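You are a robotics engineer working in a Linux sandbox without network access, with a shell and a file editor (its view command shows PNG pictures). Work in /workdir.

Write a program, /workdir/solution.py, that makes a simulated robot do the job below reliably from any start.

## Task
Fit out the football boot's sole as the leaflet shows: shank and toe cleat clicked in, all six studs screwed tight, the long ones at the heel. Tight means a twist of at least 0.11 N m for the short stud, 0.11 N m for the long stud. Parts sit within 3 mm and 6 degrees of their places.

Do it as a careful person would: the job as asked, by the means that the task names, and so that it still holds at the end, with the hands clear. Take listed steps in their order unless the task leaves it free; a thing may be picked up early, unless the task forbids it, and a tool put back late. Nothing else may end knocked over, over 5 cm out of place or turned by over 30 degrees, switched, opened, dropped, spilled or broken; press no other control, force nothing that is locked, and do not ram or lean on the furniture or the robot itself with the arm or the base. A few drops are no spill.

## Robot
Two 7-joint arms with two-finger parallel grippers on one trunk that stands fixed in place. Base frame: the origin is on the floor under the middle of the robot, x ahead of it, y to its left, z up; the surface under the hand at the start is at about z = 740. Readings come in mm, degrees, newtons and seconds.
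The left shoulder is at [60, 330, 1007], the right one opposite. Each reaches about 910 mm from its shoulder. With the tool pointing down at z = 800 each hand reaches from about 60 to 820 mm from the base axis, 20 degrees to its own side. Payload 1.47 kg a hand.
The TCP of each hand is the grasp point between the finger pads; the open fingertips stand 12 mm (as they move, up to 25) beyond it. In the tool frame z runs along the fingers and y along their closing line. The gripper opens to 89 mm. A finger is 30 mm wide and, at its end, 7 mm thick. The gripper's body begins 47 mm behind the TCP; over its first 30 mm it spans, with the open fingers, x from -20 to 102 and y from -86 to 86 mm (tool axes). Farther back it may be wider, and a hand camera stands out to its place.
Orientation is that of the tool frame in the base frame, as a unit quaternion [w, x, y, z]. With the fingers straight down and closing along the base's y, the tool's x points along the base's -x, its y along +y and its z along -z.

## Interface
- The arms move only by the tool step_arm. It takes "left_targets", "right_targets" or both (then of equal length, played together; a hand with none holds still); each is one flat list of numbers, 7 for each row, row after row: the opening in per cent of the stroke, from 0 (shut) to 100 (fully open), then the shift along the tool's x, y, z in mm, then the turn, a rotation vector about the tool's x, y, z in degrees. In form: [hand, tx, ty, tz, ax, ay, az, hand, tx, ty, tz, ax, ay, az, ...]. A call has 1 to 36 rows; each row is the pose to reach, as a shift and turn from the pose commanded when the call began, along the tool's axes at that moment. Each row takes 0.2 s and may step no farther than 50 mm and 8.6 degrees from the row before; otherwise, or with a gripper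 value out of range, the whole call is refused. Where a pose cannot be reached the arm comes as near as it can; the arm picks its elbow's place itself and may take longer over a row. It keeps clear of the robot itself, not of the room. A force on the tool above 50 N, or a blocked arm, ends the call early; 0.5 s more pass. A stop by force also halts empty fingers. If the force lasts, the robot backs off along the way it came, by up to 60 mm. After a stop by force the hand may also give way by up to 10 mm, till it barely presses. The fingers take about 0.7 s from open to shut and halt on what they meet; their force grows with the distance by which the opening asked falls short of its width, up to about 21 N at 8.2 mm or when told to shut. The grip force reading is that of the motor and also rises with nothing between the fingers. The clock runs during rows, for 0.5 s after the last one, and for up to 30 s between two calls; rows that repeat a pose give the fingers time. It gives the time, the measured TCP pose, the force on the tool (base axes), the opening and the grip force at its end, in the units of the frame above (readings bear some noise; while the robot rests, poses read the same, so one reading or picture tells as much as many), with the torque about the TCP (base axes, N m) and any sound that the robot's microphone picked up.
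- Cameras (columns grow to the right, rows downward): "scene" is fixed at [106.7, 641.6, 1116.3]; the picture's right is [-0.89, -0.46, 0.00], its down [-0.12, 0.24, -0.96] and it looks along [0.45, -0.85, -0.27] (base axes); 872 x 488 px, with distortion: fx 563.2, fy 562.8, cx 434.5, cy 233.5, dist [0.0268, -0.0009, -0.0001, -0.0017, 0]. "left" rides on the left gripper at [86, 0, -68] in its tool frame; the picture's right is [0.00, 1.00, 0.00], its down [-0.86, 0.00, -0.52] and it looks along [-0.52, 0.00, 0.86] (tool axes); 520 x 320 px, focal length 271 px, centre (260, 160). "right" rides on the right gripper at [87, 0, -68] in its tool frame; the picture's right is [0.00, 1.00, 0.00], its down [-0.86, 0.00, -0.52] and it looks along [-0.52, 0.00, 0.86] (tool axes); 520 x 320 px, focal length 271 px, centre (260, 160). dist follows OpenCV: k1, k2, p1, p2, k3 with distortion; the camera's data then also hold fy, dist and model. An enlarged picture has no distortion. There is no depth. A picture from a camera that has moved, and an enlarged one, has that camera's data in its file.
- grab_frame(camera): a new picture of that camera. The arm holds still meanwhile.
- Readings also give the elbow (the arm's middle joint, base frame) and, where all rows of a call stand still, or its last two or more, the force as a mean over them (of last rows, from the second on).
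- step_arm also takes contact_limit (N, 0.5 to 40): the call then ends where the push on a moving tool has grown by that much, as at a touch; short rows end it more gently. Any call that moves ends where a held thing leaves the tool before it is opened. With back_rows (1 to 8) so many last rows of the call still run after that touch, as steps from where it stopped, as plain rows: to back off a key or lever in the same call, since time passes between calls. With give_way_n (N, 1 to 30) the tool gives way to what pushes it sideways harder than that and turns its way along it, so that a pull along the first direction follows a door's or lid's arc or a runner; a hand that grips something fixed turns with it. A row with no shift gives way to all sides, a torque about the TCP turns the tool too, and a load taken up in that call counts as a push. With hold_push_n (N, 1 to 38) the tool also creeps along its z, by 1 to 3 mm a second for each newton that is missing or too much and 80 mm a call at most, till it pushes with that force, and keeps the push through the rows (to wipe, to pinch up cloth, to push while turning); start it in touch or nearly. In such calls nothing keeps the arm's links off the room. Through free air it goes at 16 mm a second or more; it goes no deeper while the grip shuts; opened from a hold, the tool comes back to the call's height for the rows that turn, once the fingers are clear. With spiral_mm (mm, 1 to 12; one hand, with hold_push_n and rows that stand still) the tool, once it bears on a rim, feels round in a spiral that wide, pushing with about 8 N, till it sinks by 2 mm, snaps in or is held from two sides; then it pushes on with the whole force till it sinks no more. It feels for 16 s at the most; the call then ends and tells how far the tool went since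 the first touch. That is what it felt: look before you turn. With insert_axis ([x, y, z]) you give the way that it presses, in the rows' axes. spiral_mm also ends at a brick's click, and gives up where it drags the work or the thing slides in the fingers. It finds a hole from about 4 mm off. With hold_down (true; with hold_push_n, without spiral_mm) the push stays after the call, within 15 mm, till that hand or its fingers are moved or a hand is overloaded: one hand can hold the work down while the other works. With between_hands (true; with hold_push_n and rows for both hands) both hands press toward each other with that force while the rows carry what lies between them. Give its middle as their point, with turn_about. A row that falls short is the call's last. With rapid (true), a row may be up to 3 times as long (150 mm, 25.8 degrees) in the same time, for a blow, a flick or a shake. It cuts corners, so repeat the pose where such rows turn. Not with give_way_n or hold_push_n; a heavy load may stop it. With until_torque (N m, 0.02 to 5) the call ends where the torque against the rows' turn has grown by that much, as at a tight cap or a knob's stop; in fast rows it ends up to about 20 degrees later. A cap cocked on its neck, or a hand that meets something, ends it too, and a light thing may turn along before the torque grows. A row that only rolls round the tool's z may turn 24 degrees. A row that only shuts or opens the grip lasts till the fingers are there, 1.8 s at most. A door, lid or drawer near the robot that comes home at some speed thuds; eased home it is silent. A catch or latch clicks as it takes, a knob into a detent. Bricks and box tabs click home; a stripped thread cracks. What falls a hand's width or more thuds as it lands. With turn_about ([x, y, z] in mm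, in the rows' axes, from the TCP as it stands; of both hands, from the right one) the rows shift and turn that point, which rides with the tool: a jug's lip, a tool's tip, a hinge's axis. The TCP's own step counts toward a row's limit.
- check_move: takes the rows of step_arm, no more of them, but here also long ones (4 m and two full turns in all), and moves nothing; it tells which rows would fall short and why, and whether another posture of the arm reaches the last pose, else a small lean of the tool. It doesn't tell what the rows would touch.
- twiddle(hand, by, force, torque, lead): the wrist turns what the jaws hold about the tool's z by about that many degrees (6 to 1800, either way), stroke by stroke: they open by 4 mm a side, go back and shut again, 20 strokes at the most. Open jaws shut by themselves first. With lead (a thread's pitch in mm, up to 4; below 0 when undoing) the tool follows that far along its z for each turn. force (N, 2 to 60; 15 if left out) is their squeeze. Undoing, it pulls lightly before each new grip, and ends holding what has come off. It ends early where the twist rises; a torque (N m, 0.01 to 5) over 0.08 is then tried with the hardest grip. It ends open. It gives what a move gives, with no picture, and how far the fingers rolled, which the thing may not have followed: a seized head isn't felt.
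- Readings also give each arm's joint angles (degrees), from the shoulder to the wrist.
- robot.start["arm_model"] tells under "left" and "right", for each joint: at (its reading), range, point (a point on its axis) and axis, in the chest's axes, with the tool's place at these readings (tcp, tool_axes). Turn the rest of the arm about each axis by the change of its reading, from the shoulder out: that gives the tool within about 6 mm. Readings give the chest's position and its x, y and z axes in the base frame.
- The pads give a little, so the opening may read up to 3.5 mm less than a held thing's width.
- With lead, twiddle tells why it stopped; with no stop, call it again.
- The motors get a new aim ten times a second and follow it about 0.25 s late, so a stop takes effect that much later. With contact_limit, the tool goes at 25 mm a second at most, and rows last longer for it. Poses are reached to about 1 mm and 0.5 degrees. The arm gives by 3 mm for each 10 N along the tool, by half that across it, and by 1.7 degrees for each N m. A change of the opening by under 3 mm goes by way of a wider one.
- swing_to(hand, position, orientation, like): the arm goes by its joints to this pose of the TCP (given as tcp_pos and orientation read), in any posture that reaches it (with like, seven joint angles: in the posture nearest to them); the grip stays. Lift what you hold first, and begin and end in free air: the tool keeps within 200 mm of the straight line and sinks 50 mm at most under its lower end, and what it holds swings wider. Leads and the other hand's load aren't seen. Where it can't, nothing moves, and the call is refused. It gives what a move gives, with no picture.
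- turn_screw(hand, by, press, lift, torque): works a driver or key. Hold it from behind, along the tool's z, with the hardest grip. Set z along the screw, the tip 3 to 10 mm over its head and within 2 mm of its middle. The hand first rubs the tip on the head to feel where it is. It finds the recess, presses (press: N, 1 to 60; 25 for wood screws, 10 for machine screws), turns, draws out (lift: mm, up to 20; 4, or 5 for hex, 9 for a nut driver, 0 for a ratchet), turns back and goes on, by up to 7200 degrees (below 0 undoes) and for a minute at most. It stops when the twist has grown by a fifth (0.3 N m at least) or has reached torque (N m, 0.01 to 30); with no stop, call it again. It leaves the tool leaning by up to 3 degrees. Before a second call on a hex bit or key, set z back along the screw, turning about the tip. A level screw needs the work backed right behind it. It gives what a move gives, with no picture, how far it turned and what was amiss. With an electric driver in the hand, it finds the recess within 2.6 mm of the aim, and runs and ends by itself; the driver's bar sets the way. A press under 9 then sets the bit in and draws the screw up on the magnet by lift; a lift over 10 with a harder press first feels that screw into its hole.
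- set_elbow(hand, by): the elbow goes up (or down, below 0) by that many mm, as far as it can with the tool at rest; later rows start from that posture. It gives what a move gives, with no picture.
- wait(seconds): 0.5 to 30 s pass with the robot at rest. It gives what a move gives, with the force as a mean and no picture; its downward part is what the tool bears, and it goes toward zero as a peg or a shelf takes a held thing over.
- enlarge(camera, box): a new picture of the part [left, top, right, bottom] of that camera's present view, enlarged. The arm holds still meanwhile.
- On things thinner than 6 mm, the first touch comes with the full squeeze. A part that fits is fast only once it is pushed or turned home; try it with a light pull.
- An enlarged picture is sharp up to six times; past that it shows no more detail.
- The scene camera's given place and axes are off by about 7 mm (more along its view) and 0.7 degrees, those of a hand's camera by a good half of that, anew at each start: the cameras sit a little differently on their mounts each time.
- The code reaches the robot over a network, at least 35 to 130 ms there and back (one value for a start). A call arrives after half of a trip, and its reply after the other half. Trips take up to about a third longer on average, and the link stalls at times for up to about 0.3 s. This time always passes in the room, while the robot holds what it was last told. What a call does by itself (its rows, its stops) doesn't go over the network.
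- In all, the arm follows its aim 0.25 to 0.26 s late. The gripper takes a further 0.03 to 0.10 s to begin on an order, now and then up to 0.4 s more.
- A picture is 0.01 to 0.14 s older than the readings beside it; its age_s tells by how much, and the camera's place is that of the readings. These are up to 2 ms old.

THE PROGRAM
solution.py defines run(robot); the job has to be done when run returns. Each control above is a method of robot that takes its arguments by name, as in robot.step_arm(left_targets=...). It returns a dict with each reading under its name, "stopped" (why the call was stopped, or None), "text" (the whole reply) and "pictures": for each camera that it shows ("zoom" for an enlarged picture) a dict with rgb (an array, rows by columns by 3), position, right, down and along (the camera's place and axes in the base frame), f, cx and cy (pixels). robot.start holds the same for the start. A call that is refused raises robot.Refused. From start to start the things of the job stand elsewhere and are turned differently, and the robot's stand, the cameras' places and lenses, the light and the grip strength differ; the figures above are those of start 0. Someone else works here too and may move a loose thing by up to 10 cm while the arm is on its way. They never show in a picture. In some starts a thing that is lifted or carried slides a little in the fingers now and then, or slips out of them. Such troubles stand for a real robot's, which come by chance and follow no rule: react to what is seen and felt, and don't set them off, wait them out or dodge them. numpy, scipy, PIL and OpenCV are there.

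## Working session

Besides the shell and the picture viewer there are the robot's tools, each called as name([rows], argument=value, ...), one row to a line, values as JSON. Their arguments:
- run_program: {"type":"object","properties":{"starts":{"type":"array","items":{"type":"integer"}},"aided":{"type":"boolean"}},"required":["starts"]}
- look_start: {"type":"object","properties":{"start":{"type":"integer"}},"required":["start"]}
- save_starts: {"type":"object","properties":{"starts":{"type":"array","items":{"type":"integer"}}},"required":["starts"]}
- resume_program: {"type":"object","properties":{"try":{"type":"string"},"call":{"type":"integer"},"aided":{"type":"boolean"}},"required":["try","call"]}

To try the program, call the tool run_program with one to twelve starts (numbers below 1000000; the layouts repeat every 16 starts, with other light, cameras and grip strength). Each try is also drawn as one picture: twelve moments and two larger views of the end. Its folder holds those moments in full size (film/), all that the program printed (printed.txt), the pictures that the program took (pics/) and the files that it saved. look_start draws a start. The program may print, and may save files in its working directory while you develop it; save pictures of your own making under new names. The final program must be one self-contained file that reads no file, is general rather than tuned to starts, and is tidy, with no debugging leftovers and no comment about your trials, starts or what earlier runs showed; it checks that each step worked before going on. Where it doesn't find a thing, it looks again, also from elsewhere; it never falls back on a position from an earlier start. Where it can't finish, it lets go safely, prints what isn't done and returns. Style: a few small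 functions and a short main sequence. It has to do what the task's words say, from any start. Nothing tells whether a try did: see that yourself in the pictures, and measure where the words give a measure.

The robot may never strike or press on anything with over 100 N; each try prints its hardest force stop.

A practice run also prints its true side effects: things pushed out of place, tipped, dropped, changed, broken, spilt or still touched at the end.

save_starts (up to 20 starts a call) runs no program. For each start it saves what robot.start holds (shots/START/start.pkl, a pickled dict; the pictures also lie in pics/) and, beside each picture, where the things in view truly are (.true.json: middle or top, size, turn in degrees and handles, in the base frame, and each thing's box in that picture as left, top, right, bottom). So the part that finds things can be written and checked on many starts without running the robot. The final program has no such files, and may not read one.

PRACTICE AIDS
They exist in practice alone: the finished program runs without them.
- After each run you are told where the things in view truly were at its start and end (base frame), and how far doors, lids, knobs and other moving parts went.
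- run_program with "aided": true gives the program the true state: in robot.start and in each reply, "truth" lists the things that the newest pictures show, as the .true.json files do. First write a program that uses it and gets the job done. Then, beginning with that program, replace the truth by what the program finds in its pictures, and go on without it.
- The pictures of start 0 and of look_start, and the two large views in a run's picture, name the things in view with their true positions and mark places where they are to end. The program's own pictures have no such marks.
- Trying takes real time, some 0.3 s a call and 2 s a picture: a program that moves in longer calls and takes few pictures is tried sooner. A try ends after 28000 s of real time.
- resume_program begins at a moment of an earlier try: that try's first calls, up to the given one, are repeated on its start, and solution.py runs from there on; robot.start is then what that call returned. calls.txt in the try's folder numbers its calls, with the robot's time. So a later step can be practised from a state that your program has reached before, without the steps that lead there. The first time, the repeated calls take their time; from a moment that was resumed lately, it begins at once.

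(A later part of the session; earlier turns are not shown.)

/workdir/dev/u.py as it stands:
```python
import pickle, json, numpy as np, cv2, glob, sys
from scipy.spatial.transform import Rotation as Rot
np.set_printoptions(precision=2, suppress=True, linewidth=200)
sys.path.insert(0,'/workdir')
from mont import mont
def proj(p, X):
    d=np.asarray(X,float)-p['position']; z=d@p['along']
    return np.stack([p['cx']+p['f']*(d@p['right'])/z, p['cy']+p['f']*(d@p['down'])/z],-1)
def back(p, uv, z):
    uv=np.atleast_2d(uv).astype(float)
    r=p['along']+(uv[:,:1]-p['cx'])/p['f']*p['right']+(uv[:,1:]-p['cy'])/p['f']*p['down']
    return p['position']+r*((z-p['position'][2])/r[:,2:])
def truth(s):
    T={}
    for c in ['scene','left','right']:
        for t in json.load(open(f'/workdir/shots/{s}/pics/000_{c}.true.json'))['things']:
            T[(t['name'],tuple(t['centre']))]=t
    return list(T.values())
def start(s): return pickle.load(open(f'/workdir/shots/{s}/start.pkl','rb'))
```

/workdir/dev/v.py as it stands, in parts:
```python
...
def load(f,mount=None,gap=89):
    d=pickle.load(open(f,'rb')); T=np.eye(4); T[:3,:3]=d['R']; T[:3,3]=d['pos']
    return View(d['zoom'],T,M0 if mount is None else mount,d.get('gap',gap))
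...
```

```bash
cd /workdir/dev && cat src/f_*.py src/g_*.py
```

```text
# ---------------------------------------------------------------- what lies on the table

CELL = 4
ON_THE_LEVEL = np.diag([1, 1, 1, 4, 4, 4])[[0, 1, 5]]
ANY_WAY = np.diag([1, 1, 1, 4, 4, 4])
GOOD_MATCH, FAIR_MATCH = 0.42, 0.36


@dataclass(eq=False)
class Part:
    kind: Kind
    pose: np.ndarray
    views: tuple = ()

    @property
    def corners(self):
        return apply(self.pose, self.kind.corners)

    @property
    def tilt(self):
        return tilt_of(self.pose[:3, 2])


class Bench:
    """The boot, the leaflet, the bare table and the parts, as last seen."""

    def __init__(self, boot):
        self.boot, self.level = boot, boot[2, 3]
        self.loose, self.fitted, self.tried_grasps = [], [], []
        self.landmarks = [np.array([[0, 0, 1, -self.level]]), faces(apply(boot, BOOT * [1, 1, 1.2]))]
        self.leaflet, self.rounds = [], itertools.count()
        self.cells = place(boot) + box(range(-360, 360, CELL), range(-500, 600, CELL), (0,)).reshape(720 // CELL, -1, 3)
        self.bare = np.zeros(self.cells.shape[:2], bool)
        self.supports = [(column(body)[:-1] @ inverse(boot), self.level + body[:, 2].max()) for body in SUPPORTS]

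    def level_under(self, point):
        return [self.level, *[level for planes, level in self.supports if outside(planes, point) < 0]][-1]

    def levels_along(self, view, point, span):
        """The places on the camera's ray through this point where a part could rest."""
        pixel = view.pixels(point)
        levels = {z for planes, z in self.supports if outside(planes, view.on_level(pixel, z + 8)) < span / 2}
        return [view.on_level(pixel, z + 8) - Z * 8 for z in {self.level, *levels} if abs(z + 8 - point[2]) < 40]

    def obstacles(self, part):
        """The planes of everything that the gripper must keep off when it handles this part, the nearest first."""
        others = [other for other in self.loose + self.fitted if other is not part]
        bodies = [np.array([[0, 0, 2, -2 * self.level]]), *self.leaflet,
                  *[column(body) @ inverse(self.boot) for body in FIXTURES],
                  *[column(other.corners, heading(other.pose[:3, 0])) for other in others]]
        return sorted(bodies, key=lambda planes: outside(planes, place(part.pose) - Z * 10))

    def is_bare(self, points):
        cells = (points - self.cells[0, 0])[..., :2] / CELL
        return map_coordinates(self.bare * 1.0, np.moveaxis(np.atleast_2d(cells), -1, 0), order=0)

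    def tried_before(self, grasp):
        """What it costs to try a grasp like those that have not brought the present part home."""
        return 3 * sum(near(grasp, tried, 25, 14) for tried in self.tried_grasps)

    def missing(self):
        """The kinds of which fewer have been found than the leaflet shows."""
        known = [part.kind for part in self.loose + self.fitted]
        return [kind for kind in KINDS if known.count(kind) < [step[0] for step in STEPS].count(kind)]

    def loose_ones(self, kind):
        return [part for part in self.loose if part.kind is kind]

    def note(self, part):
        self.loose = [other for other in self.loose if norm(place(other.pose) - place(part.pose)) > 12] + [part]

    def find_leaflet(self):
        """Puts the leaflet where the bare table behind the boot ends along a line of its width."""
        strip = box((-16, -6, 10, 30), range(-200, 201, 20), (0,))
        places = place(self.boot) + box(range(80, 280, CELL), range(-260, 340, 10), (0,))
        found = []
        for yaw in range(-14, 15, 2):
            scores = self.is_bare(places[:, None] + apply(turn(Z * yaw), strip)) @ -np.sign(strip[:, 0])
            found.append((scores.max() * 2 / len(strip), shift(places[scores.argmax()]) @ turn(Z * yaw)))
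        score, pose = max(found, key=first)
        self.leaflet = [faces(apply(pose, LEAFLET))] if score > 0.4 else []
        self.landmarks += self.leaflet

    def open_spots(self, arms, point):
        """A few roomy places on the table, not too far from the point, that are easy to reach."""
        room = cv2.distanceTransform(np.pad(self.bare, 1).astype(np.uint8), cv2.DIST_L2, 5)[1:-1, 1:-1] * CELL
        cells, room = self.cells[::5, ::5].reshape(-1, 3), room[::5, ::5].ravel()
        for part in self.loose:
            room = np.minimum(room, norm(cells - place(part.pose)) - part.kind.radius)
        reaches = np.array([norm((cells - arm.shoulder)[:, :2]) for arm in arms])
        excess = [75 - room, norm(cells - point), 130 - outside(self.supports[-1][0], cells),
                  reaches.max(0) - 620, abs(reaches.min(0) - 440) - 120]
        costs = np.where(room < 30, np.inf, [8, 0.25, 3, 0.5, 3] @ np.maximum(excess, 0))
        spots = []
        while len(spots) < 4 and costs.min() < np.inf:
            spots.append(cells[costs.argmin()])
            costs[norm(cells - spots[-1]) < 130] = np.inf
        return spots


def colour_match(view, colours, part):
    """The share of the part's outline that has its colour, or lacks it where a stripe or a hole should show."""
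    facing = apply(inverse(part.pose), place(view.camera))[2] > 10
    marks = view.silhouette([apply(part.pose, mark) for mark in part.kind.marks if facing])
    whole = view.silhouette([part.corners])
    unhidden = whole & ~view.silhouette(view.fingers)
    return (colours[part.kind.colour] != marks)[unhidden].sum() / max(unhidden.sum(), 0.45 * whole.sum(), 1)


def identify(bench, arm, kinds, point, span, earlier=()):
    """The part of one of these kinds that a close look shows within span of the point, or None.

    Earlier views of that part help to tell which way up it lies.
    """
    view = arm.close_up_round(point, max(kind.radius for kind in kinds) + span * 0.7)
    colours, found = view.colours(arm.table_tint), []
    for kind, spot in itertools.product(kinds, bench.levels_along(view, point, span)):
        height = spot[2] - bench.level
        for tilt in kind.tilts:
            period = 360 if tilt % 180 else kind.period
            poses = [kind.resting(spot, yaw, tilt) for yaw in np.arange(0, period, 85 / kind.radius)]
            score, pose = best_fit(kind.solid, poses, view, grid(span), ANY_WAY if height > SOLE / 2 else ON_THE_LEVEL)
            colour = colour_match(view, colours, Part(kind, pose))
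            if (score > GOOD_MATCH and colour > 0.7 and abs(bench.level_under(place(pose)) - spot[2]) < 1
                    and all(norm(place(pose) - place(other.pose)) > 8 for other in bench.fitted)):
                scores = {other: best_fit(kind.solid, [pose], other, grid(3), ON_THE_LEVEL)[0] for other in earlier}
                part = Part(kind, pose, (view, *[other for other in earlier[:2] if scores[other] > FAIR_MATCH]))
                # A stud on its head passes for an upright one more easily than the other way round.
                bias = 0.07 if kind.screws and tilt == 180 else -0.04 * (tilt > 0)
                found.append((np.mean([score, *scores.values()]) + 0.25 * colour - 0.015 * height + bias, part))
    return max(found, key=first)[1] if found else None


def scan(bench, arm, least=0.45):
    """Takes a wide picture, notes the bare table in it and looks closely at whatever may be a missing part."""
    view = arm.picture()
    hidden = view.silhouette([*view.fingers, apply(bench.boot, BOOT)])
    stands = view.silhouette([apply(bench.boot, body) for body in (STAND, RACK)])
    if arm.table_tint is None:
        around = view.silhouette([apply(bench.boot, box((-130, 110), (-120, 300), (0,)))])
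        arm.table_tint = np.median(view.tint[around & ~hidden & ~stands], axis=0)
    colours = view.colours(arm.table_tint)
    table = cv2.morphologyEx(colours.pop("table").astype(np.uint8), cv2.MORPH_OPEN, np.ones((7, 7))) > 0
    bench.bare |= view.sample((table & ~hidden & ~stands).astype(np.uint8), bench.cells) > 0
    sole = view.silhouette([apply(bench.boot, BOOT[1::2])]) & ~view.silhouette(view.fingers)
    posts = view.silhouette([apply(bench.boot, prism(6, -3, 4) + post) for post in POSTS])
    clear = share(hidden & ~sole | posts, 9) < 0.01
    grounded = share((table | stands) & ~hidden | sole, 51) > 0.35
    vivid = {name: share(colours[name], 11) for name in ("orange", "red", "blue")}
    for column, row in view.knots(clear & grounded & (share(sum(colours.values()) > 0, 11) > 0.6), least):
        known = view.silhouette([part.corners for part in bench.loose + bench.fitted])
        hues = [name for name, shares in vivid.items() if shares[row, column] > 0.15]
        kinds = [kind for kind in bench.missing() if (kind.colour in hues if hues else kind.colour not in vivid)]
        point = view.on_level([column, row], bench.level + 8 + SOLE * sole[row, column])
        if kinds and share(known, 7)[row, column] < 0.01 and view.pixels_per_mm(point) > 0.5:
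            bench.bare &= norm(bench.cells - point) > 13
            part = identify(bench, arm, kinds, point, round(max(kind.radius for kind in kinds) / 2 + 11))
            if part:
                bench.note(part)


def viewpoints(bench, arms):
    """Arm, target and wrist roll of a round of views that cover the table; no two rounds are alike."""
    number = next(bench.rounds)
    spread, twist = 1 + 0.6 * (0.618 * number % 1), 75 * np.sin(2 * number)
    return [(arm, place(bench.boot) + [x * spread, 40 + arm.sign * y * spread, 0], np.clip(roll + twist, -130, 130))
            for arm in arms for x, y, roll in ((90, 0, 50), (90, 250, 0), (-110, 250, -60), (-120, 0, -120))]


def survey(bench, arms):
    for arm, target, roll in viewpoints(bench, arms):
        with suppress(Failed):
            arm.aim(target, roll, 340)
            scan(bench, arm)
    bench.find_leaflet()


def hunt(bench, arms, kind, last_seen):
    """Looks round, from where a part was last seen outwards, and tells whether one of this kind is then known."""
    below = np.array([*last_seen[:2], bench.level])
    views = [(0.45, (min(arms, key=lambda arm: norm(below - arm.shoulder) - 200 * arm.other.parked), below, 0))]
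    for least in (0.45, 0.38, 0.32, 0.32):
        views += [(least, view) for view in sorted(viewpoints(bench, arms), key=lambda view: norm(view[1] - below))]
    for least, (arm, target, roll) in views:
        with suppress(Failed):
            arm.aim(target, roll, 340)
            scan(bench, arm, least)
        if bench.loose_ones(kind):
            return True
    return False

# ---------------------------------------------------------------- choosing how to move a part

PITCHES = (0, -10, 10, -20, 20, -30, 30, -39, 39)


@dataclass
class Move:
    """An arm takes a part at the tool pose grasp, and puts it at the pose target."""
    arm: Arm
    part: Part
    grasp: np.ndarray
    width: float
    opening: float
    target: np.ndarray
    cost: float

    @property
    def held(self):
        return inverse(self.grasp) @ self.part.pose

    @property
    def release(self):
        return self.target @ inverse(self.held)


def room_round(planes, tool, points):
    """How far these points of the tool stay from a convex body."""
    return (planes @ tool @ points).max(0).min()


def crowding(obstacles, tool, width, opening):
    """What it costs to have the gripper this near to things as it shuts or opens; inf if it would touch them."""
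    points, room = gripper_skin(round(width), round(opening)), np.inf
    for planes in obstacles:
        room = min(room, room_round(planes, tool, points))
        if room < 1.2:
            return np.inf
    return max(4 - room, 0)


def square_frames(part):
    """Poses at the part's middle whose y axes are the lines along which fingers shut squarely on it."""
    if part.tilt < 20:
        return [part.pose @ turn(Z * yaw) for yaw in range(0, 360, part.kind.period)]
    middle = np.array([*part.pose[:2, 3], max(part.pose[2, 3], part.corners[:, 2].min() + 7.5)])
    return [shift(middle) @ turn(Z * (heading(part.pose[:3, 0]) + yaw)) for yaw in (90, 270)]


def any_frames(part):
    """The same, and others that turn the part in the fingers, lean farther or sideways, or take it by one end."""
    for yaw in range(0, 360, 15):
        if part.kind.screws or yaw % 90 in (0, 15, 75):
            frame = square_frames(part)[0] @ turn(Z * yaw)
            end = apply(inverse(frame), part.corners)[:, 0].max() - 14
            for along, roll, pitch in box((0, -end, end) if end > 5 else (0,), (0, -8, 8, -16, 16), (0, -15, 15)):
                yield frame @ shift(X * along) @ turn(X * roll) @ turn(Y * pitch)


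def grasps(bench, arms, part, frames):
    """Cost, arm, tool pose and width of the ways to shut the fingers on the part, cheapest first."""
    options = []
    for frame, pitch, arm in itertools.product(frames, PITCHES, arms):
        across = apply(inverse(frame), part.corners)[:, 1]
        width = np.ptp(across)
        middle = frame @ turn(Y * (180 + pitch)) @ shift([0, across.min() + width / 2, -fingertip(width)])
        cost = (arm.strain(middle) + abs(frame[2, 1]) * 10 + norm(place(frame) - place(part.pose)) / 8
                + 0.5 * (not near(arm.tool, middle, 120, 15)) + bench.tried_before(middle))
        if cost < np.inf:
            for aside, depth in itertools.product((0, -4, 4, -8, 8, -11, 11), (2, 3, 4.5, 6, 7.5)):
                extra = abs(aside) / 8 + abs(depth - 3.5) / 6 + 1.5 * (depth < 3)
                options.append((cost + extra, arm, middle @ shift([aside, 0, depth]), width))
    return sorted(options, key=first)


def best_move(bench, arms, part, frames, targets, surcharge=lambda index: 0):
    """The cheapest way to take the part and put it at one of the targets, or None."""
    obstacles, best, least, tries = bench.obstacles(part), None, np.inf, 0
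    for cost, arm, grasp, width in grasps(bench, arms, part, frames):
        if cost > least or tries > 40:
            break
        if crowding(obstacles, grasp, width, width + 7) == np.inf or not arm.clears(bench.landmarks, grasp):
            continue
        extra, opening = min((crowding(obstacles, grasp, width, width + margin) + 8 / margin, width + margin)
                             for margin in (14, 7))
        tries += bool(best)
        tools = [target @ inverse(part.pose) @ grasp for target in targets]
        for total, index in sorted((cost + extra + arm.strain(tool), index) for index, tool in enumerate(tools)):
            if total >= least:
                break
            total += crowding(obstacles, tools[index], width, width + 5)
            if total < least and arm.clears(bench.landmarks, tools[index]) and total + surcharge(index) < least:
                least = total + surcharge(index)
                best = Move(arm, part, grasp, width, opening, targets[index], least)
    return best


def direct_move(bench, arms, part, goal):
    """A move straight to the part's place on the sole, or None. The bridge is held aside, to clear the shank's end."""
    if part.tilt < 60:
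        asides = (-7, 7) if part.kind is BRIDGE else (0,)
        frames = [frame @ shift(X * aside) for frame in square_frames(part) for aside in asides]
        turns = range(0, 360, 30 if part.kind.screws else 180)
        return best_move(bench, arms, part, frames, [goal @ turn(Z * yaw) for yaw in turns])


def relay_move(bench, arms, part, goal, frames, tilt, drop=0):
    """A move to an open spot, where the part is let go at this tilt and this far over the table; or None."""
    kind, side = part.kind, 1 if part.pose[2, 1] > 0 else -1
    targets = [kind.resting(spot + Z * drop, yaw, side * tilt)
               for spot in bench.open_spots(arms, place(part.pose)) for yaw in range(0, 360, 30)]

    @lru_cache
    def cost_from_there(index):
        if tilt > (60 if kind.screws else 20):
            return 0
        onward = direct_move(bench, arms, Part(kind, targets[index]), goal)
        return onward.cost if onward else 30

    return best_move(bench, arms, part, frames, targets, cost_from_there)


def raising_move(bench, arms, part, goal):
    """A move that brings a fallen part nearer to upright, or None."""
    if part.tilt > 60:
        tilt = 112 if part.tilt > 130 else 85 if part.tilt > 110 else part.kind.safe_tilt
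        moves = (relay_move(bench, arms, part, goal, square_frames(part), tilt, drop) for drop in (0, 6, 12))
        return next(filter(None, moves), None)


def clearing_move(bench, arms, part, goal):
    """A move out of a tight place with whatever grip can be had there, or None."""
    return relay_move(bench, arms, part, goal, any_frames(part), part.tilt)


def pressing_poses(part, way):
    """Sets of tool poses that put an edge of the shut fingertips on the part's top; on a stud, first at its back."""
    top = np.array([*part.pose[:2, 3], part.corners[:, 2].max()])
    tools = [turn(Z * yaw) @ turn(Y * (180 + pitch)) @ turn(X * roll)
             for yaw, pitch, roll in box(range(0, 360, 15), range(-40, 41, 10), range(-48, 49, 8))]
    edges = [apply(tool, [*-np.sign(tool[2, :2].round(3)) * (15, 7), fingertip(0)]) for tool in tools]
    end = 0.6 * part.kind.radius * part.pose[:3, 0]
    for offset in (-0.2 * way, -0.1 * way, 0) if part.kind.screws else (0, end, -end):
        yield [shift(top + offset - edge) @ tool for tool, edge in zip(tools, edges)]


def ways_out(bench, part):
    """The shifts by which the part can slide over the bare table, those that end with the most room first."""
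    obstacles = [planes for planes in bench.obstacles(part) if len(planes) > 1]
    outline = apply(part.pose, part.kind.solid.points)

    def rooms_after(way):
        return np.array([outside(planes, outline + way).min() for planes in obstacles])

    least = np.minimum(rooms_after(0), 0) - 1
    ways = [way for way in ring(40, 0, sides=16) if bench.is_bare(place(part.pose) + 1.5 * way)
            and all((rooms_after(way * step / 10) > least).all() for step in range(1, 11))]
    return sorted(ways, key=lambda way: -rooms_after(way).min())


def dragging_move(bench, arms, part, goal):
    """A move that drags the part into the open under the shut fingertips, or None."""
    obstacles = bench.obstacles(part)

    def clear(tool):
        return all(crowding(obstacles, backed(tool, rise), 0, 0) < 2 for rise in (0, HOVER, 2 * HOVER))

    def cost(arm, tool):
        return arm.strain(tool) + bench.tried_before(tool) if arm.clears(bench.landmarks, tool) else np.inf

    for way in ways_out(bench, part):
        for tools in pressing_poses(part, way):
            moves = [Move(arm, part, tool, 0, 0, shift(way) @ part.pose, cost(arm, tool) + cost(arm, shift(way) @ tool))
                     for tool in tools if clear(tool) and clear(shift(way) @ tool) for arm in arms]
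            if any(move.cost < np.inf for move in moves):
                return min(moves, key=lambda move: move.cost)
    return None


def planners_for(bench, part):
    """The ways to move a part, the best first. One that was taken in vain where it lies is first got out of there."""
    planners = [direct_move, raising_move, clearing_move, dragging_move]
    tries = sum(norm(place(grasp) - place(part.pose)) < 45 for grasp in bench.tried_grasps)
    skipped = (0, 0, 2, 2, 3)[tries % 5]
    return planners[skipped:] + planners[:skipped]
```

```bash
cd /workdir/dev && cat src/h_*.py; cat dev_suffix.py; cat x_drop.py; cat v.py
```

```text
# ---------------------------------------------------------------- handling the parts

ATTEMPTS = 16


def plan(bench, arms, kind, goal):
    """The cheapest move that brings a part of this kind to the goal, or nearer to that. Strays on the sole go first."""
    parts = [part for part in bench.loose_ones(kind) if part.pose[2, 3] > bench.level + SOLE] or bench.loose_ones(kind)
    for planners in zip(*[planners_for(bench, part) for part in parts]):
        moves = list(filter(None, (planner(bench, arms, part, goal) for planner, part in zip(planners, parts))))
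        if moves:
            return min(moves, key=lambda move: move.cost)
    bench.loose = [part for part in bench.loose if part.kind is not kind]
    raise Failed(f"the fingers cannot get at the {kind.name}")


def look_for(bench, arm, expected):
    """Notes how the expected part lies now, looking from other sides if need be."""
    for roll in (None, 0, 90, -90):
        with suppress(Failed):
            if roll is not None:
                arm.aim(place(expected.pose), roll, 200)
            part = identify(bench, arm, [expected.kind], place(expected.pose), 15, expected.views)
            if part:
                bench.note(part)
                return part
    raise Failed(f"the {expected.kind.name} is not where it was expected")


def approach(bench, arms, kind, goal):
    """Brings a hand over a part, and returns a move that rests on a fresh look, if possible from where it begins."""
    move = plan(bench, arms, kind, goal)
    for looks in range(1, 6):
        arm, hover = move.arm, backed(move.grasp, HOVER)
        arm.travel(hover, move.opening)
        bench.loose.remove(move.part)
        part = look_for(bench, arm, move.part)
        move = plan(bench, arms, kind, goal)
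        if move.part is part and (looks > 3 or move.arm is arm and near(hover, backed(move.grasp, HOVER), 20, 15)):
            return move
    raise Failed(f"the looks at the {kind.name} disagree")


def pick_up(bench, move):
    """Takes the part and lifts it, gently at first in case it is fast."""
    arm = move.arm
    arm.travel(backed(move.grasp, HOVER), move.opening)
    arm.settle(backed(move.grasp, 24))
    bench.loose.remove(move.part)
    bench.tried_grasps.append(move.grasp)
    if arm.feel(move.grasp, 4, 3):
        raise Failed(f"the fingers met something over the {move.part.kind.name}")
    arm.aimed = move.grasp
    arm.grip(0)
    arm.last_grasp = move.grasp = move.grasp @ shift(place(inverse(move.grasp) @ arm.tool) * [1, 0, 1])
    narrowest = min(move.width, np.ptp(move.part.kind.corners[:, 1]))
    if not narrowest - 3.5 < arm.gap < move.width + 3.5 or arm.feel(backed(arm.aimed, 12), 15, 3):
        arm.grip(move.opening)
        raise Failed(f"the {move.part.kind.name} did not come up")
    arm.rise(HOVER - 12, 15)


def carry(bench, move):
    """Takes the held part to just over its target, as low as things on the way allow, so that it cannot fall far."""
    arm, goal, obstacles = move.arm, shift(Z * 22) @ move.release, bench.obstacles(move.part)
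    corners = apply(move.held, move.part.kind.corners)
    points = np.hstack([gripper_skin(round(move.width), round(move.width)), np.c_[corners, np.ones(len(corners))].T])

    def lowest_clear(tool):
        poses = (at_height(tool, z) for z in np.arange(bench.level + 85, CRUISE, 15))
        return next((pose[2, 3] for pose in poses if arm.clears(bench.landmarks, pose)
                     and all(room_round(planes, pose, points) > 35 for planes in obstacles)), CRUISE)

    path = [arm.aimed, *arm.path_to(goal, 15)]
    rows = np.arange(len(path))
    heights = ([lowest_clear(tool) for tool in path] - 30 * abs(rows - rows[:, None])).max(1)
    arm.go(at_height(path[0], heights[0]))
    if arm.play(list(map(at_height, path, heights))):
        arm.go(goal)
    else:
        arm.travel(goal, 0)


def pose_in_hand(move):
    """How the part sits in the fingers now: it may have slid, tipped or rolled between the pads."""
    arm, kind = move.arm, move.part.kind
    if not arm.holds_something():
        raise Failed(f"the {kind.name} slipped out")
    rolled = turn(Z * 30 * (kind.screws and abs(arm.gap - move.width) > 1.6))
    pose, (x, y, z) = arm.tool @ move.held @ rolled, arm.tool[:3, :3].T
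    view = arm.close_up_round(place(pose), kind.radius + 12)
    poses = [nudged(pose, np.r_[z * depth, y * pitch]) for depth in range(-9, 10, 3) for pitch in range(-24, 25, 8)]
    freedoms = np.array([np.r_[x, 0, 0, 0], np.r_[z, 0, 0, 0], np.r_[0, 0, 0, 4 * y]])
    score, seen = best_fit(kind.solid, poses, view, np.arange(-12, 13)[:, None] * x, freedoms)
    across = norm(view.pixels(place(seen)) - view.pixels(place(pose))) / view.pixels_per_mm(place(pose))
    slid = across > 2.2 or norm(rotvec(seen @ inverse(pose))) > (8 if kind.screws else 4)
    return inverse(arm.tool) @ seen @ inverse(rolled) if score > FAIR_MATCH and slid else move.held


def lower(arm, tool, force):
    """Creeps down to this pose of the tool, or a little past it, until something bears."""
    arm.settle(shift(Z * 12) @ tool)
    arm.feel(shift(Z * -8) @ tool, force, 1)


def let_go(arm):
    """Eases off, so that no push flicks the part away, then opens a little and lifts clear."""
    for _ in range(2):
        force = arm.reply[f"{arm.side}_force"] @ arm.tool[:3, :3]
        if norm(force) > 5:
            arm.follow([arm.aimed @ shift(0.8 * force * GIVE)] * 2)
    arm.grip(arm.gap + 4)
    arm.rise(HOVER, 15)


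def put_down(arm, tool):
    lower(arm, tool, 3)
    let_go(arm)


def lay_aside(bench, move):
    pick_up(bench, move)
    carry(bench, move)
    put_down(move.arm, move.release)


def drag(bench, move):
    """Presses lightly on the part with the shut fingertips, and draws it along the table."""
    arm = move.arm
    arm.travel(backed(move.grasp, HOVER), 0)
    bench.loose.remove(move.part)
    bench.tried_grasps.append(move.grasp)
    lower(arm, move.grasp, 3)
    arm.feel(shift(place(move.release) - place(move.grasp) - Z) @ arm.aimed, 15, 3)
    arm.rise(HOVER, 15)


def put_in(bench, move):
    """Sets the held part on the sole, and feels it into place unless it has plainly gone home."""
    arm, kind = move.arm, move.part.kind
    tool = move.target @ inverse(pose_in_hand(move))
    cost = arm.strain(tool) + crowding(bench.obstacles(move.part), shift(Z) @ tool, move.width, move.width + 5)
    if cost == np.inf and not near(tool, move.release, 3, 4):
        raise Failed(f"the {kind.name} has moved too far in the fingers")
    arm.clicked = False
    lower(arm, tool, 10 if kind.clicks else 6)
    home = arm.clicked if kind.clicks else not kind.screws and arm.tool[2, 3] < tool[2, 3] + 2.5
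    if not home and arm.holds_something():
        down = (-arm.tool[2, :3]).tolist()
        arm.follow([arm.aimed] * 3, hold_push_n=14 if kind.clicks else 10, spiral_mm=4, insert_axis=down)
    let_go(arm)
    if kind.clicks and not arm.clicked:
        raise Failed(f"the {kind.name} is not clicked in")


def on_the_sole(arm, kind, *places):
    """The part that a close look shows at one of these poses, or None."""
    view = arm.close_up_round(place(places[0]), kind.radius + 10)
    for pose in places:
        poses = [pose @ turn(Z * yaw) for yaw in (range(0, 60, 8) if kind.screws else (-4, 0, 4))]
        score, seen = best_fit(kind.solid, poses, view, grid(6), ON_THE_LEVEL)
        if score > GOOD_MATCH and norm(place(seen) - place(pose)) < (2.5 if kind.clicks else 1.6):
            return Part(kind, shift(place(pose) - place(seen)) @ seen)


def bring(bench, arms, kind, goal):
    """Moves a part once. Returns it if it is then at the goal, or None if it lies on the table to be taken anew."""
    move = approach(bench, arms, kind, goal)
    if norm(place(move.target) - place(goal)) > 1:
        (lay_aside if move.width else drag)(bench, move)
        look_for(bench, move.arm, Part(kind, move.target))
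        return None
    pick_up(bench, move)
    carry(bench, move)
    put_in(bench, move)
    part = on_the_sole(move.arm, kind, goal)
    if not part:
        raise Failed(f"the {kind.name} does not sit in its place")
    return part


def tighten(arms, stud, home):
    """Screws a stud down, and tells whether it came to withstand the torque."""
    def grasp_at(yaw, turned=0):
        # Any higher and the fingers ride up the stud's cone; any lower and they sweep against the shank.
        thread_left = np.clip(thread - turned * PITCH / 360, 0, 2.3)
        return shift(place(home) + Z * (thread_left - 0.3 + fingertip(17))) @ pointing_down(yaw)

    thread = stud.pose[2, 3] - home[2, 3]
    grasps_round = [(arm, grasp_at(heading(stud.pose[:3, 0]) + yaw)) for arm in arms for yaw in range(0, 360, 60)]
    arm, tool = min(grasps_round, key=lambda grasp: grasp[0].strain(grasp[1]) + 3 * grasp[0].parked)
    arm.travel(backed(tool, HOVER), 26)
    turned = stops = 0
    for _ in range(6):
        arm.settle(tool)
        stopped = arm.read(arm.call("twiddle", hand=arm.side, by=540, lead=PITCH, torque=TIGHT))
        if stopped and "rose to the torque" not in stopped:
            arm.grip(32)
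            raise Failed(f"the fingers lost the {stud.kind.name}")
        turned, stops = turned + arm.reply["fingers rolled"], stops + 1 if stopped else 0
        tool = grasp_at(lean_and_yaw(arm.tool)[1], turned)
        if stops > (turned < LEAST_TURN):
            break
    arm.rise(HOVER, 15)
    if stops and turned < LEAST_TURN and not on_the_sole(arm, stud.kind, home):
        raise Failed(f"the {stud.kind.name} jammed before it was down")
    if stops:
        stud.pose = shift(place(home)) @ turn(Z * lean_and_yaw(tool)[1])
    return stops > 0


def stand_back(arms):
    """Puts back what a hand still holds and takes both arms aside. Returns where the work was broken off."""
    arm = min(arms, key=lambda arm: arm.parked)
    if arm.holds_something():
        arm.park()
        with suppress(Failed):
            arm.travel(shift(Z * 22) @ arm.last_grasp, 0)
            put_down(arm, arm.last_grasp)
    broken_off = place(arm.tool)
    for arm in arms:
        arm.park()
    return broken_off


def already_there(bench, arms, kind, home, goal):
    """The part if a look shows it in its place after all. One that is askew or has to click is noted as loose."""
    arm = min(arms, key=lambda arm: norm(place(goal) - arm.shoulder))
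    with suppress(Failed):
        arm.aim(place(goal), 0, 170)
        part = on_the_sole(arm, kind, goal, home)
        if part and not kind.clicks:
            return Part(kind, shift(place(home) - place(part.pose)) @ part.pose)
        part = part or identify(bench, arm, [kind], place(goal), 12)
        if part:
            bench.note(part)
    return None


def do_step(bench, arms, kind, spot, yaw):
    """Fits one part and returns it, looking and trying anew after each mishap."""
    home = bench.boot @ shift(spot + Z * kind.grip_height) @ turn(Z * yaw)
    goal = shift(Z * (STUD_SET - STUD_HOME) * kind.screws) @ home
    part, last_seen, bench.tried_grasps = None, place(goal), []
    for _ in range(ATTEMPTS):
        if not part and kind in bench.missing() and not hunt(bench, arms, kind, last_seen):
            raise Failed(f"no {kind.name} was found")
        try:
            part = part or bring(bench, arms, kind, goal)
            if part and (not kind.screws or tighten(arms, part, home)):
                return part
            if part:
                bench.note(part)
            part = None
        except Failed as trouble:
            print(f"Trying again: {trouble}.")
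            last_seen = stand_back(arms)
            part = already_there(bench, arms, kind, home, goal)
    raise Failed(f"the {kind.name} could not be fitted")


def popped_out(bench, arms):
    """The steps to do again because their parts were heard to pop out during a later one."""
    clicked = [part for part in bench.fitted if part.kind.clicks]
    popped = {min(clicked, key=lambda part: norm(place(part.pose) - spot)) for arm in arms for spot in arm.pops}
    popped.discard(bench.fitted[-1])
    for arm in arms:
        arm.pops.clear()
    for part in popped:
        bench.fitted.remove(part)
        bench.note(part)
    return [step for step in STEPS if step[0] in [part.kind for part in popped]]


def run(robot):
    arms = left, right = Arm(robot, "left"), Arm(robot, "right")
    left.other, right.other = right, left
    to_do = STEPS
    try:
        bench = Bench(calibrate(arms, find_boot(arms)))
        survey(bench, arms)
        while to_do:
            bench.fitted.append(do_step(bench, arms, *to_do[0]))
            to_do = popped_out(bench, arms) + to_do[1:]
    except Failed as trouble:
        print(f"Stopped, as {trouble}. Not done: {', '.join(kind.name for kind, *_ in to_do)}.")
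    stand_back(arms)


# ======== dev only
import pickle, time, json, traceback, os
np.set_printoptions(precision=1, suppress=True, linewidth=200)
LOG = open('log.txt', 'w'); ST = dict(n=0, truth=[], clock=0, pic=None, t0=time.time(), views={})
def L(*a): print(f"[{ST['n']} {ST['clock']:.0f}s]", *a, file=LOG, flush=True)
def pp(p): return f"{place(p)} y{heading(p[:3,0]):.0f} t{tilt_of(p[:3,2]):.0f}"
def tr(kind, point):
    T = [t for t in ST['truth'] if kind.name in t['name']]
    if not T: return ''
    t = min(T, key=lambda t: norm(np.array(t['centre']) - point))
    return f"| true {t['centre']} y{t['yaw']:.0f} t{t['tilt']:.0f}"
_call = Arm.call
def call(self, control, **k):
    ST['n'] += 1
    try: r = _call(self, control, **k)
    except Failed as e: L('REFUSED', str(e)[:300]); raise
    ST['clock'] = r.get('clock', ST['clock'])
    if r.get('pictures'): ST['truth'] = r.get('truth', [])
    extra = [l[:230] for l in r['text'].split('\n') if control not in ('enlarge', 'grab_frame', 'set_elbow') and not l.startswith(('left_', 'right_', 'clock', 'chest', 'left joints', 'right joints', 'stops so'))]
    if extra: L('   ', self.side, control, {a: b for a, b in k.items() if 'targets' not in a and a != 'insert_axis'}, r[self.side + '_tcp_pos'], 'F', r[self.side + '_force'], 'gap', r[self.side + '_finger_gap'], extra)
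    return r
Arm.call = call
_cu = Arm.close_up
def keep(v, arm):
    v.n = ST['n']; ST['pic'] = v
    cv2.imwrite(f'v{v.n}.png', v.rgb[..., ::-1])
    pickle.dump(dict(f=v.focal, cx=v.centre[0], cy=v.centre[1], tool=v.tool, mount=v.mount, gap=arm.gap, side=arm.side, truth=ST['truth'], tint=arm.table_tint), open(f'v{v.n}.pkl', 'wb'))
    return v
Arm.close_up = lambda self, points: keep(_cu(self, points), self)
_pic = Arm.picture
Arm.picture = lambda self: keep(_pic(self), self)
_bf = best_fit
def best_fit(*a):
    r = _bf(*a); ST.setdefault('fits', []).append(r); return r
def wrap(name, after):
    f = globals()[name]
    def g(*a, **k):
        ST['fits'] = []; t = time.process_time()
        try: r = f(*a, **k)
        except Failed as e:
            if not hasattr(e, 'told'): L(name, 'FAILED:', e)
            e.told = 1; raise
        try: after(r, time.process_time() - t, *a, **k)
        except Exception: traceback.print_exc(file=LOG)
        return r
    globals()[name] = g
def rec(tag, **k): pickle.dump(k, open(f"{tag}{ST['n']}.pkl", 'wb'))
def a_cal(r, t, arms, rough): L('boot', pp(r), [(place(inverse(CAMERA_MOUNT) @ a.mount), rotvec(inverse(CAMERA_MOUNT) @ a.mount)) for a in arms]); rec('boot', boot=r)
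def a_id(r, t, bench, arm, kinds, point, span, earlier=()):
    if r: r.score = [f[0] for f in ST["fits"] if f[1] is r.pose][0]
    L('  identify', [k.name for k in kinds] if not r else '', point, f'-> {r.kind.name} {r.score:.2f}/{len(earlier)} {pp(r.pose)} {tr(r.kind, place(r.pose))}' if r else f"-> none best {max([f[0] for f in ST['fits']] or [0]):.2f} {tr(kinds[0], point)}", f'{t:.0f}s')
    rec('id', kinds=[k.name for k in kinds], point=point, span=span, found=r and (r.kind.name, r.pose, r.score))
def a_plan(m, t, bench, arms, kind, goal):
    tl = m.target @ inverse(m.held); h = place(m.held)
    L(f'  plan {kind.name} at {pp(m.part.pose)} {m.arm.side} cost {m.cost:.1f} tilt {tilt_of(-m.grasp[:3,2]):.0f}->{tilt_of(-tl[:3,2]):.0f} roll {m.arm.wrist_angles(m.grasp).round()}->{m.arm.wrist_angles(tl).round()} side {-h[0]:.0f} depth {fingertip(m.width)-h[2]:.1f} w {m.width:.1f}/{m.opening:.0f} to {pp(m.target)} {t:.0f}s')
def a_hand(r, t, move):
    arm, kind, held = move.arm, move.part.kind, move.held
    s, seen = ST['fits'][-1]; d = inverse(arm.tool) @ seen
    L(f"  in hand {kind.name} score {s:.2f} slide {place(d) - place(held)} pitch {rotvec(d @ inverse(held))[1]:.1f} gap {arm.gap} used {not np.allclose(r, held)} expected {pp(arm.tool @ held)} {tr(kind, place(seen))}")
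    rec('hand', kind=kind.name, held=held, seen=d); ST['tool'] = move.target @ inverse(r)
def a_sole(r, t, arm, kind, *places):
    s, seen = ST['fits'][-1]; pose = places[len(ST['fits']) - 1]
    L(f"  on sole {kind.name} {bool(r)} score {s:.2f} off {place(seen) - place(pose)} yaw {rotvec(seen @ inverse(pose))[2]:.1f} {tr(kind, place(seen))}"); rec('sole', kind=kind.name, pose=pose, seen=seen)
def a_survey(r, t, bench, arms):
    L('survey missing', [k.name for k in bench.missing()], 'leaflet', bool(bench.leaflet)); cv2.imwrite('bare.png', bench.bare.astype(np.uint8) * 255)
wrap('calibrate', a_cal); wrap('identify', a_id); wrap('plan', a_plan); wrap('pose_in_hand', a_hand); wrap('on_the_sole', a_sole); wrap('survey', a_survey)
wrap('lower', lambda r, t, arm, tool, force: L(f'  lowered, off {place(arm.tool) - place(tool)}'))
for _n in ('carry', 'put_in', 'put_down', 'tighten', 'approach', 'drag'): wrap(_n, lambda *a: None)
wrap('pick_up', lambda r, t, bench, move: L(f'  picked gap {move.arm.gap} of {move.width:.1f}'))
wrap('hunt', lambda r, t, *a: L('  hunt', r))
wrap('do_step', lambda r, t, bench, arms, kind, spot, yaw: L('DONE', kind.name, f"real {time.time() - ST['t0']:.0f}"))

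_travel = Arm.travel
def travel(self, goal, opening):
    try: _travel(self, goal, opening)
    finally: print(ST['n'], self.side, place(self.tool), 'tilt %.0f' % tilt_of(-self.tool[:3, 2]), np.round(self.reply[self.side + '_joint angles']), np.round(self.reply[self.side + '_elbow']), file=JL, flush=True)
JL = open('joints.txt', 'w'); Arm.travel = travel


# ======== practice only: open the fingers at a random point of some carries
RNG = None; DROPS = {}
_carry2, _play2 = carry, Arm.play
def carry(bench, move):
    global RNG
    if RNG is None: RNG = np.random.default_rng(int(abs(move.arm.mount[:3, 3]).sum() * 1e4) + 1)
    kind, n = move.part.kind, len(bench.fitted)
    if DROPS.get(n, 0) < (1 if kind.screws else 2) and RNG.random() < (0.4 if kind.screws else 0.75):
        def play(self, path):
            if len(path) < 6 or norm((place(path[0]) - place(path[-1]))[:2]) < 45 or norm((place(path[-1]) - place(move.release))[:2]) > 25: return _play2(self, path)
            Arm.play = _play2; DROPS[n] = DROPS.get(n, 0) + 1
            k = int(len(path) * RNG.uniform(0.35, 1)); _play2(self, path[:max(k - 2, 1)])
            self.opening = self.gap + 12; self.follow(path[max(k - 2, 1):k + 1])
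            L('  FORCED DROP', kind.name, place(self.tool)); raise Failed('forced drop')
        Arm.play = play
    try: return _carry2(bench, move)
    finally: Arm.play = _play2
from u import *
import glob as _g, time
for _f in sorted(_g.glob('/workdir/dev/src/*.py')): exec(compile(open(_f).read(),_f,'exec'))
M0=CAMERA_MOUNT
def load(f,mount=None,gap=89):
    d=pickle.load(open(f,'rb')); T=np.eye(4); T[:3,:3]=d['R']; T[:3,3]=d['pos']
    return View(d['zoom'],T,M0 if mount is None else mount,d.get('gap',gap))
def draw(view,solid,pose,im=None,col=(0,255,0),k=1):
    if im is None: im=cv2.resize(view.rgb[...,::-1],None,fx=k,fy=k,interpolation=cv2.INTER_CUBIC)
    P,T,L=visible_edges(solid,pose,view)
    a=(view.pixels(apply(pose,P-T*L[:,None]/4))+.5)*k-.5; b=(view.pixels(apply(pose,P+T*L[:,None]/4))+.5)*k-.5
    for p,q in zip(a,b): cv2.line(im,tuple((p*16).astype(int)),tuple((q*16).astype(int)),col,1,cv2.LINE_AA,4)
    return im
def dataset(s):
    d=f'/workdir/runs/009_start{s}'; M,B=pickle.load(open(d+'/cal.pkl','rb')); T=pickle.load(open(d+'/truth.pkl','rb'))
    return d,M,B@shift(-Z*136),T['things']
import os,re as _re
def rview(d,n):
    m=pickle.load(open(f'{d}/v{n}.pkl','rb')); m['rgb']=cv2.imread(f'{d}/v{n}.png')[...,::-1].copy()
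    v=View(m,m['tool'],m['mount'],m['gap']); v.meta=m; return v
def recs(d,tag):
    for f in sorted(glob.glob(f'{d}/{tag}[0-9]*.pkl'),key=lambda f:int(_re.findall(r'(\d+)\.pkl',f)[0])):
        yield int(_re.findall(r'(\d+)\.pkl',f)[0]),pickle.load(open(f,'rb'))
KN={k.name:k for k in KINDS}
def rboot(d): return next(recs(d,'boot'))[1]['boot']
```

```bash
cd /workdir; ls runs | tail -15; grep -n "identify" runs/027_start213/log.txt | grep "toe cleat 0" | cut -c1-220; grep -n "identify" runs/027_start216/log.txt | grep "toe cleat 0" | cut -c1-220; grep "boot" runs/027_start213/log.txt runs/027_start216/log.txt | cut -c1-120
```

```text
026_start229
026_start230
026_start231
027_start209
027_start210
027_start212
027_start213
027_start215
027_start216
027_start217
027_start219
027_start220
027_start221
027_start222
027_start223
7:[40 72s]   identify  [738.9 243.2 748.3] -> toe cleat 0.74/0 [730.1 254.5 749.3] y130 t0 | true [730.0, 254.0, 747.0] y-141 t0 1s
69:[195 355s]   identify  [730.1 254.5 749.3] -> toe cleat 0.74/1 [730.4 254.5 749.3] y130 t0 | true [730.0, 254.0, 747.0] y-141 t0 0s
82:[333 603s]   identify  [518.2 676.  748.3] -> toe cleat 0.46/0 [514.2 690.5 746.1] y-86 t90 | true [558.0, 23.0, 755.0] y-127 t90 1s
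85:[337 613s]   identify  [514.2 690.5 746.1] -> toe cleat 0.47/1 [529.7 679.3 746.1] y-5 t90 | true [558.0, 23.0, 755.0] y-127 t90 1s
89:[347 638s]   identify  [529.7 679.3 746.1] -> toe cleat 0.59/1 [521.6 692.1 746.1] y-90 t90 | true [558.0, 23.0, 755.0] y-127 t90 0s
91:[350 644s]   identify  [521.6 692.1 746.1] -> toe cleat 0.46/1 [527.3 679.1 746.1] y-9 t90 | true [558.0, 23.0, 755.0] y-127 t90 0s
95:[360 668s]   identify  [527.3 679.1 746.1] -> toe cleat 0.59/2 [521.6 696.2 746.1] y-90 t90 | true [558.0, 23.0, 755.0] y-127 t90 0s
104:[387 720s]   identify  [521.6 696.2 746.1] -> toe cleat 0.55/2 [520.5 697.2 746.1] y-89 t90 | true [558.0, 23.0, 755.0] y-127 t90 1s
113:[414 773s]   identify  [520.5 697.2 746.1] -> toe cleat 0.57/3 [516.8 698.8 746.1] y-90 t90 | true [558.0, 23.0, 755.0] y-127 t90 0s
122:[441 827s]   identify  [516.8 698.8 746.1] -> toe cleat 0.53/3 [518.7 697.5 746.1] y-89 t90 | true [558.0, 23.0, 755.0] y-127 t90 1s
131:[468 879s]   identify  [518.7 697.5 746.1] -> toe cleat 0.59/3 [514.  697.2 746.1] y-89 t90 | true [558.0, 23.0, 755.0] y-127 t90 1s
140:[495 931s]   identify  [514.  697.2 746.1] -> toe cleat 0.59/3 [509.7 711.9 746.1] y-89 t90 | true [558.0, 23.0, 755.0] y-127 t90 0s
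149:[526 988s]   identify  [509.7 711.9 746.1] -> toe cleat 0.55/3 [507.3 706.7 746.1] y-89 t90 | true [558.0, 23.0, 755.0] y-127 t90 1s
158:[553 1043s]   identify  [507.3 706.7 746.1] -> toe cleat 0.55/3 [508.3 701.9 746.1] y-88 t90 | true [558.0, 23.0, 755.0] y-127 t90 1s
167:[580 1096s]   identify  [508.3 701.9 746.1] -> toe cleat 0.60/3 [502.1 691.6 746.1] y-88 t90 | true [558.0, 23.0, 755.0] y-127 t90 1s
176:[607 1150s]   identify  [502.1 691.6 746.1] -> toe cleat 0.58/3 [498.7 690.6 746.1] y-87 t90 | true [558.0, 23.0, 755.0] y-127 t90 0s
185:[632 1200s]   identify  [498.7 690.6 746.1] -> toe cleat 0.57/3 [499.5 690.3 746.1] y-88 t90 | true [558.0, 23.0, 755.0] y-127 t90 0s
194:[662 1256s]   identify  [499.5 690.3 746.1] -> toe cleat 0.56/3 [501.1 688.3 746.1] y-86 t90 | true [558.0, 23.0, 755.0] y-127 t90 0s
203:[689 1309s]   identify  [501.1 688.3 746.1] -> toe cleat 0.56/3 [503.3 690.2 746.1] y-86 t90 | true [558.0, 23.0, 755.0] y-127 t90 1s
212:[716 1365s]   identify  [503.3 690.2 746.1] -> toe cleat 0.60/3 [500.1 688.4 746.1] y-86 t90 | true [558.0, 23.0, 755.0] y-127 t90 1s
221:[743 1419s]   identify  [500.1 688.4 746.1] -> toe cleat 0.60/3 [497.4 687.5 746.1] y-86 t90 | true [558.0, 23.0, 755.0] y-127 t90 1s
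3:[34 58s]   identify  [536.6 293.6 748.1] -> toe cleat 0.72/0 [533.7 307.2 749.1] y98 t0 | true [536.0, 308.0, 747.0] y7 t0 1s
25:[92 165s]   identify  [533.7 307.2 749.1] -> toe cleat 0.73/1 [535.8 308.1 749.1] y97 t0 | true [536.0, 308.0, 747.0] y7 t0 1s
34:[126 220s]   identify  [344.2 358.  748.1] -> toe cleat 0.59/0 [357.8 362.4 745.1] y174 t180 | true [356.0, 360.0, 747.0] y84 t180 1s
37:[130 231s]   identify  [357.8 362.4 745.1] -> toe cleat 0.47/1 [356.5 361.1 745.1] y-3 t180 | true [356.0, 360.0, 747.0] y84 t180 1s
39:[135 244s]   identify  [356.5 361.1 745.1] -> toe cleat 0.50/2 [356.2 358.9 745.1] y171 t180 | true [356.0, 360.0, 747.0] y84 t180 1s
41:[140 257s]   identify  [356.2 358.9 745.1] -> toe cleat 0.49/3 [356.9 360.8 745.1] y-2 t180 | true [356.0, 360.0, 747.0] y84 t180 1s
43:[145 271s]   identify  [356.9 360.8 745.1] -> toe cleat 0.55/3 [356.3 360.  749.1] y-6 t0 | true [356.0, 360.0, 747.0] y84 t180 1s
52:[192 363s]   identify  [423.8 697.3 748.1] -> toe cleat 0.43/0 [419.8 706.  746. ] y-101 t90 | true [-332.0, 516.0, 7.0] y80 t180 1s
57:[201 385s]   identify  [419.8 706.  746. ] -> toe cleat 0.48/1 [423.6 698.6 746. ] y-89 t90 | true [-332.0, 516.0, 7.0] y80 t180 1s
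66:[228 439s]   identify  [423.6 698.6 746. ] -> toe cleat 0.50/2 [422.4 695.8 746. ] y-88 t90 | true [-332.0, 516.0, 7.0] y80 t180 1s
75:[255 491s]   identify  [422.4 695.8 746. ] -> toe cleat 0.52/3 [415.9 692.8 746. ] y-86 t90 | true [-332.0, 516.0, 7.0] y80 t180 0s
84:[282 543s]   identify  [415.9 692.8 746. ] -> toe cleat 0.51/2 [413.2 708.1 746. ] y-87 t90 | true [-332.0, 516.0, 7.0] y80 t180 0s
93:[307 593s]   identify  [413.2 708.1 746. ] -> toe cleat 0.51/3 [411.7 701.5 746. ] y-88 t90 | true [-332.0, 516.0, 7.0] y80 t180 0s
102:[334 645s]   identify  [411.7 701.5 746. ] -> toe cleat 0.52/3 [409.5 688.  746. ] y-87 t90 | true [-332.0, 516.0, 7.0] y80 t180 0s
111:[359 695s]   identify  [409.5 688.  746. ] -> toe cleat 0.51/3 [408.6 685.5 746. ] y-86 t90 | true [-332.0, 516.0, 7.0] y80 t180 1s
120:[386 750s]   identify  [408.6 685.5 746. ] -> toe cleat 0.50/3 [409.2 681.7 746. ] y-86 t90 | true [-332.0, 516.0, 7.0] y80 t180 0s
129:[411 800s]   identify  [409.2 681.7 746. ] -> toe cleat 0.51/3 [409.2 694.8 746. ] y-85 t90 | true [-332.0, 516.0, 7.0] y80 t180 0s
138:[438 854s]   identify  [409.2 694.8 746. ] -> toe cleat 0.50/3 [409.1 678.4 746. ] y-86 t90 | true [-332.0, 516.0, 7.0] y80 t180 0s
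147:[465 909s]   identify  [409.1 678.4 746. ] -> toe cleat 0.52/3 [405.7 674.1 746. ] y-85 t90 | true [-332.0, 516.0, 7.0] y80 t180 0s
156:[492 963s]   identify  [405.7 674.1 746. ] -> toe cleat 0.52/3 [400.  667.7 746. ] y-85 t90 | true [-332.0, 516.0, 7.0] y80 t180 1s
165:[519 1017s]   identify  [400.  667.7 746. ] -> toe cleat 0.51/3 [399.  666.3 746. ] y-86 t90 | true [-332.0, 516.0, 7.0] y80 t180 0s
174:[546 1071s]   identify  [399.  666.3 746. ] -> toe cleat 0.51/3 [397.8 664.6 746. ] y-85 t90 | true [-332.0, 516.0, 7.0] y80 t180 1s
runs/027_start213/log.txt:[28 49s] boot [543.   29.  740.3] y-0 t0 [(array([ 1.9, -0.5,  1. ]), array([0.2, 0.3, 0.3])),
runs/027_start216/log.txt:[28 49s] boot [443.   29.2 740.1] y-0 t0 [(array([-3.2, -0.3,  4.5]), array([-0.4, -0.1,  0.3]
```

```bash
cd /workdir; python3 - <<'P'
import json,glob,numpy as np
for s in range(16):
    fs=glob.glob(f'shots/{s}/pics/*.true.json')+glob.glob(f'shots/{s}/*.true.json')
    things={}
    for f in fs:
        d=json.load(open(f))
        L=d if isinstance(d,list) else d.get('things',d)
        for t in L: things[t['name']]=t
    print(s,[(n,[round(x) for x in t.get('centre',t.get('top',[0]))]) for n,t in things.items() if not any(k in n for k in('stud','rail','bridge','shank','cleat','post'))])
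P
```

```text
0 []
1 []
2 []
3 []
4 []
5 [('new roughing drum', [415, 780, 758]), ('red scrap tray', [575, 740, 760])]
6 []
7 []
8 [('leaflet', [730, 21, 873])]
9 []
10 []
11 []
12 []
13 []
14 []
15 [('leaflet', [741, -38, 873])]
```

```bash
cd /workdir; python3 - <<'P'
import cv2,numpy as np
ims=[cv2.imread(f'runs/027_start213/v{n}.png') for n in (332,333,347)]+[cv2.imread(f'runs/027_start216/v{n}.png') for n in (191,192,126)]
ims=[cv2.resize(i,(520,int(520*i.shape[0]/i.shape[1]))) if i is not None else np.zeros((300,520,3),np.uint8) for i in ims]
h=max(i.shape[0] for i in ims)
ims=[np.pad(i,((0,h-i.shape[0]),(0,0),(0,0))) for i in ims]
cv2.imwrite('/tmp/m.png',np.vstack([np.hstack(ims[:3]),np.hstack(ims[3:])]))
P
```

```text
(no output)
```

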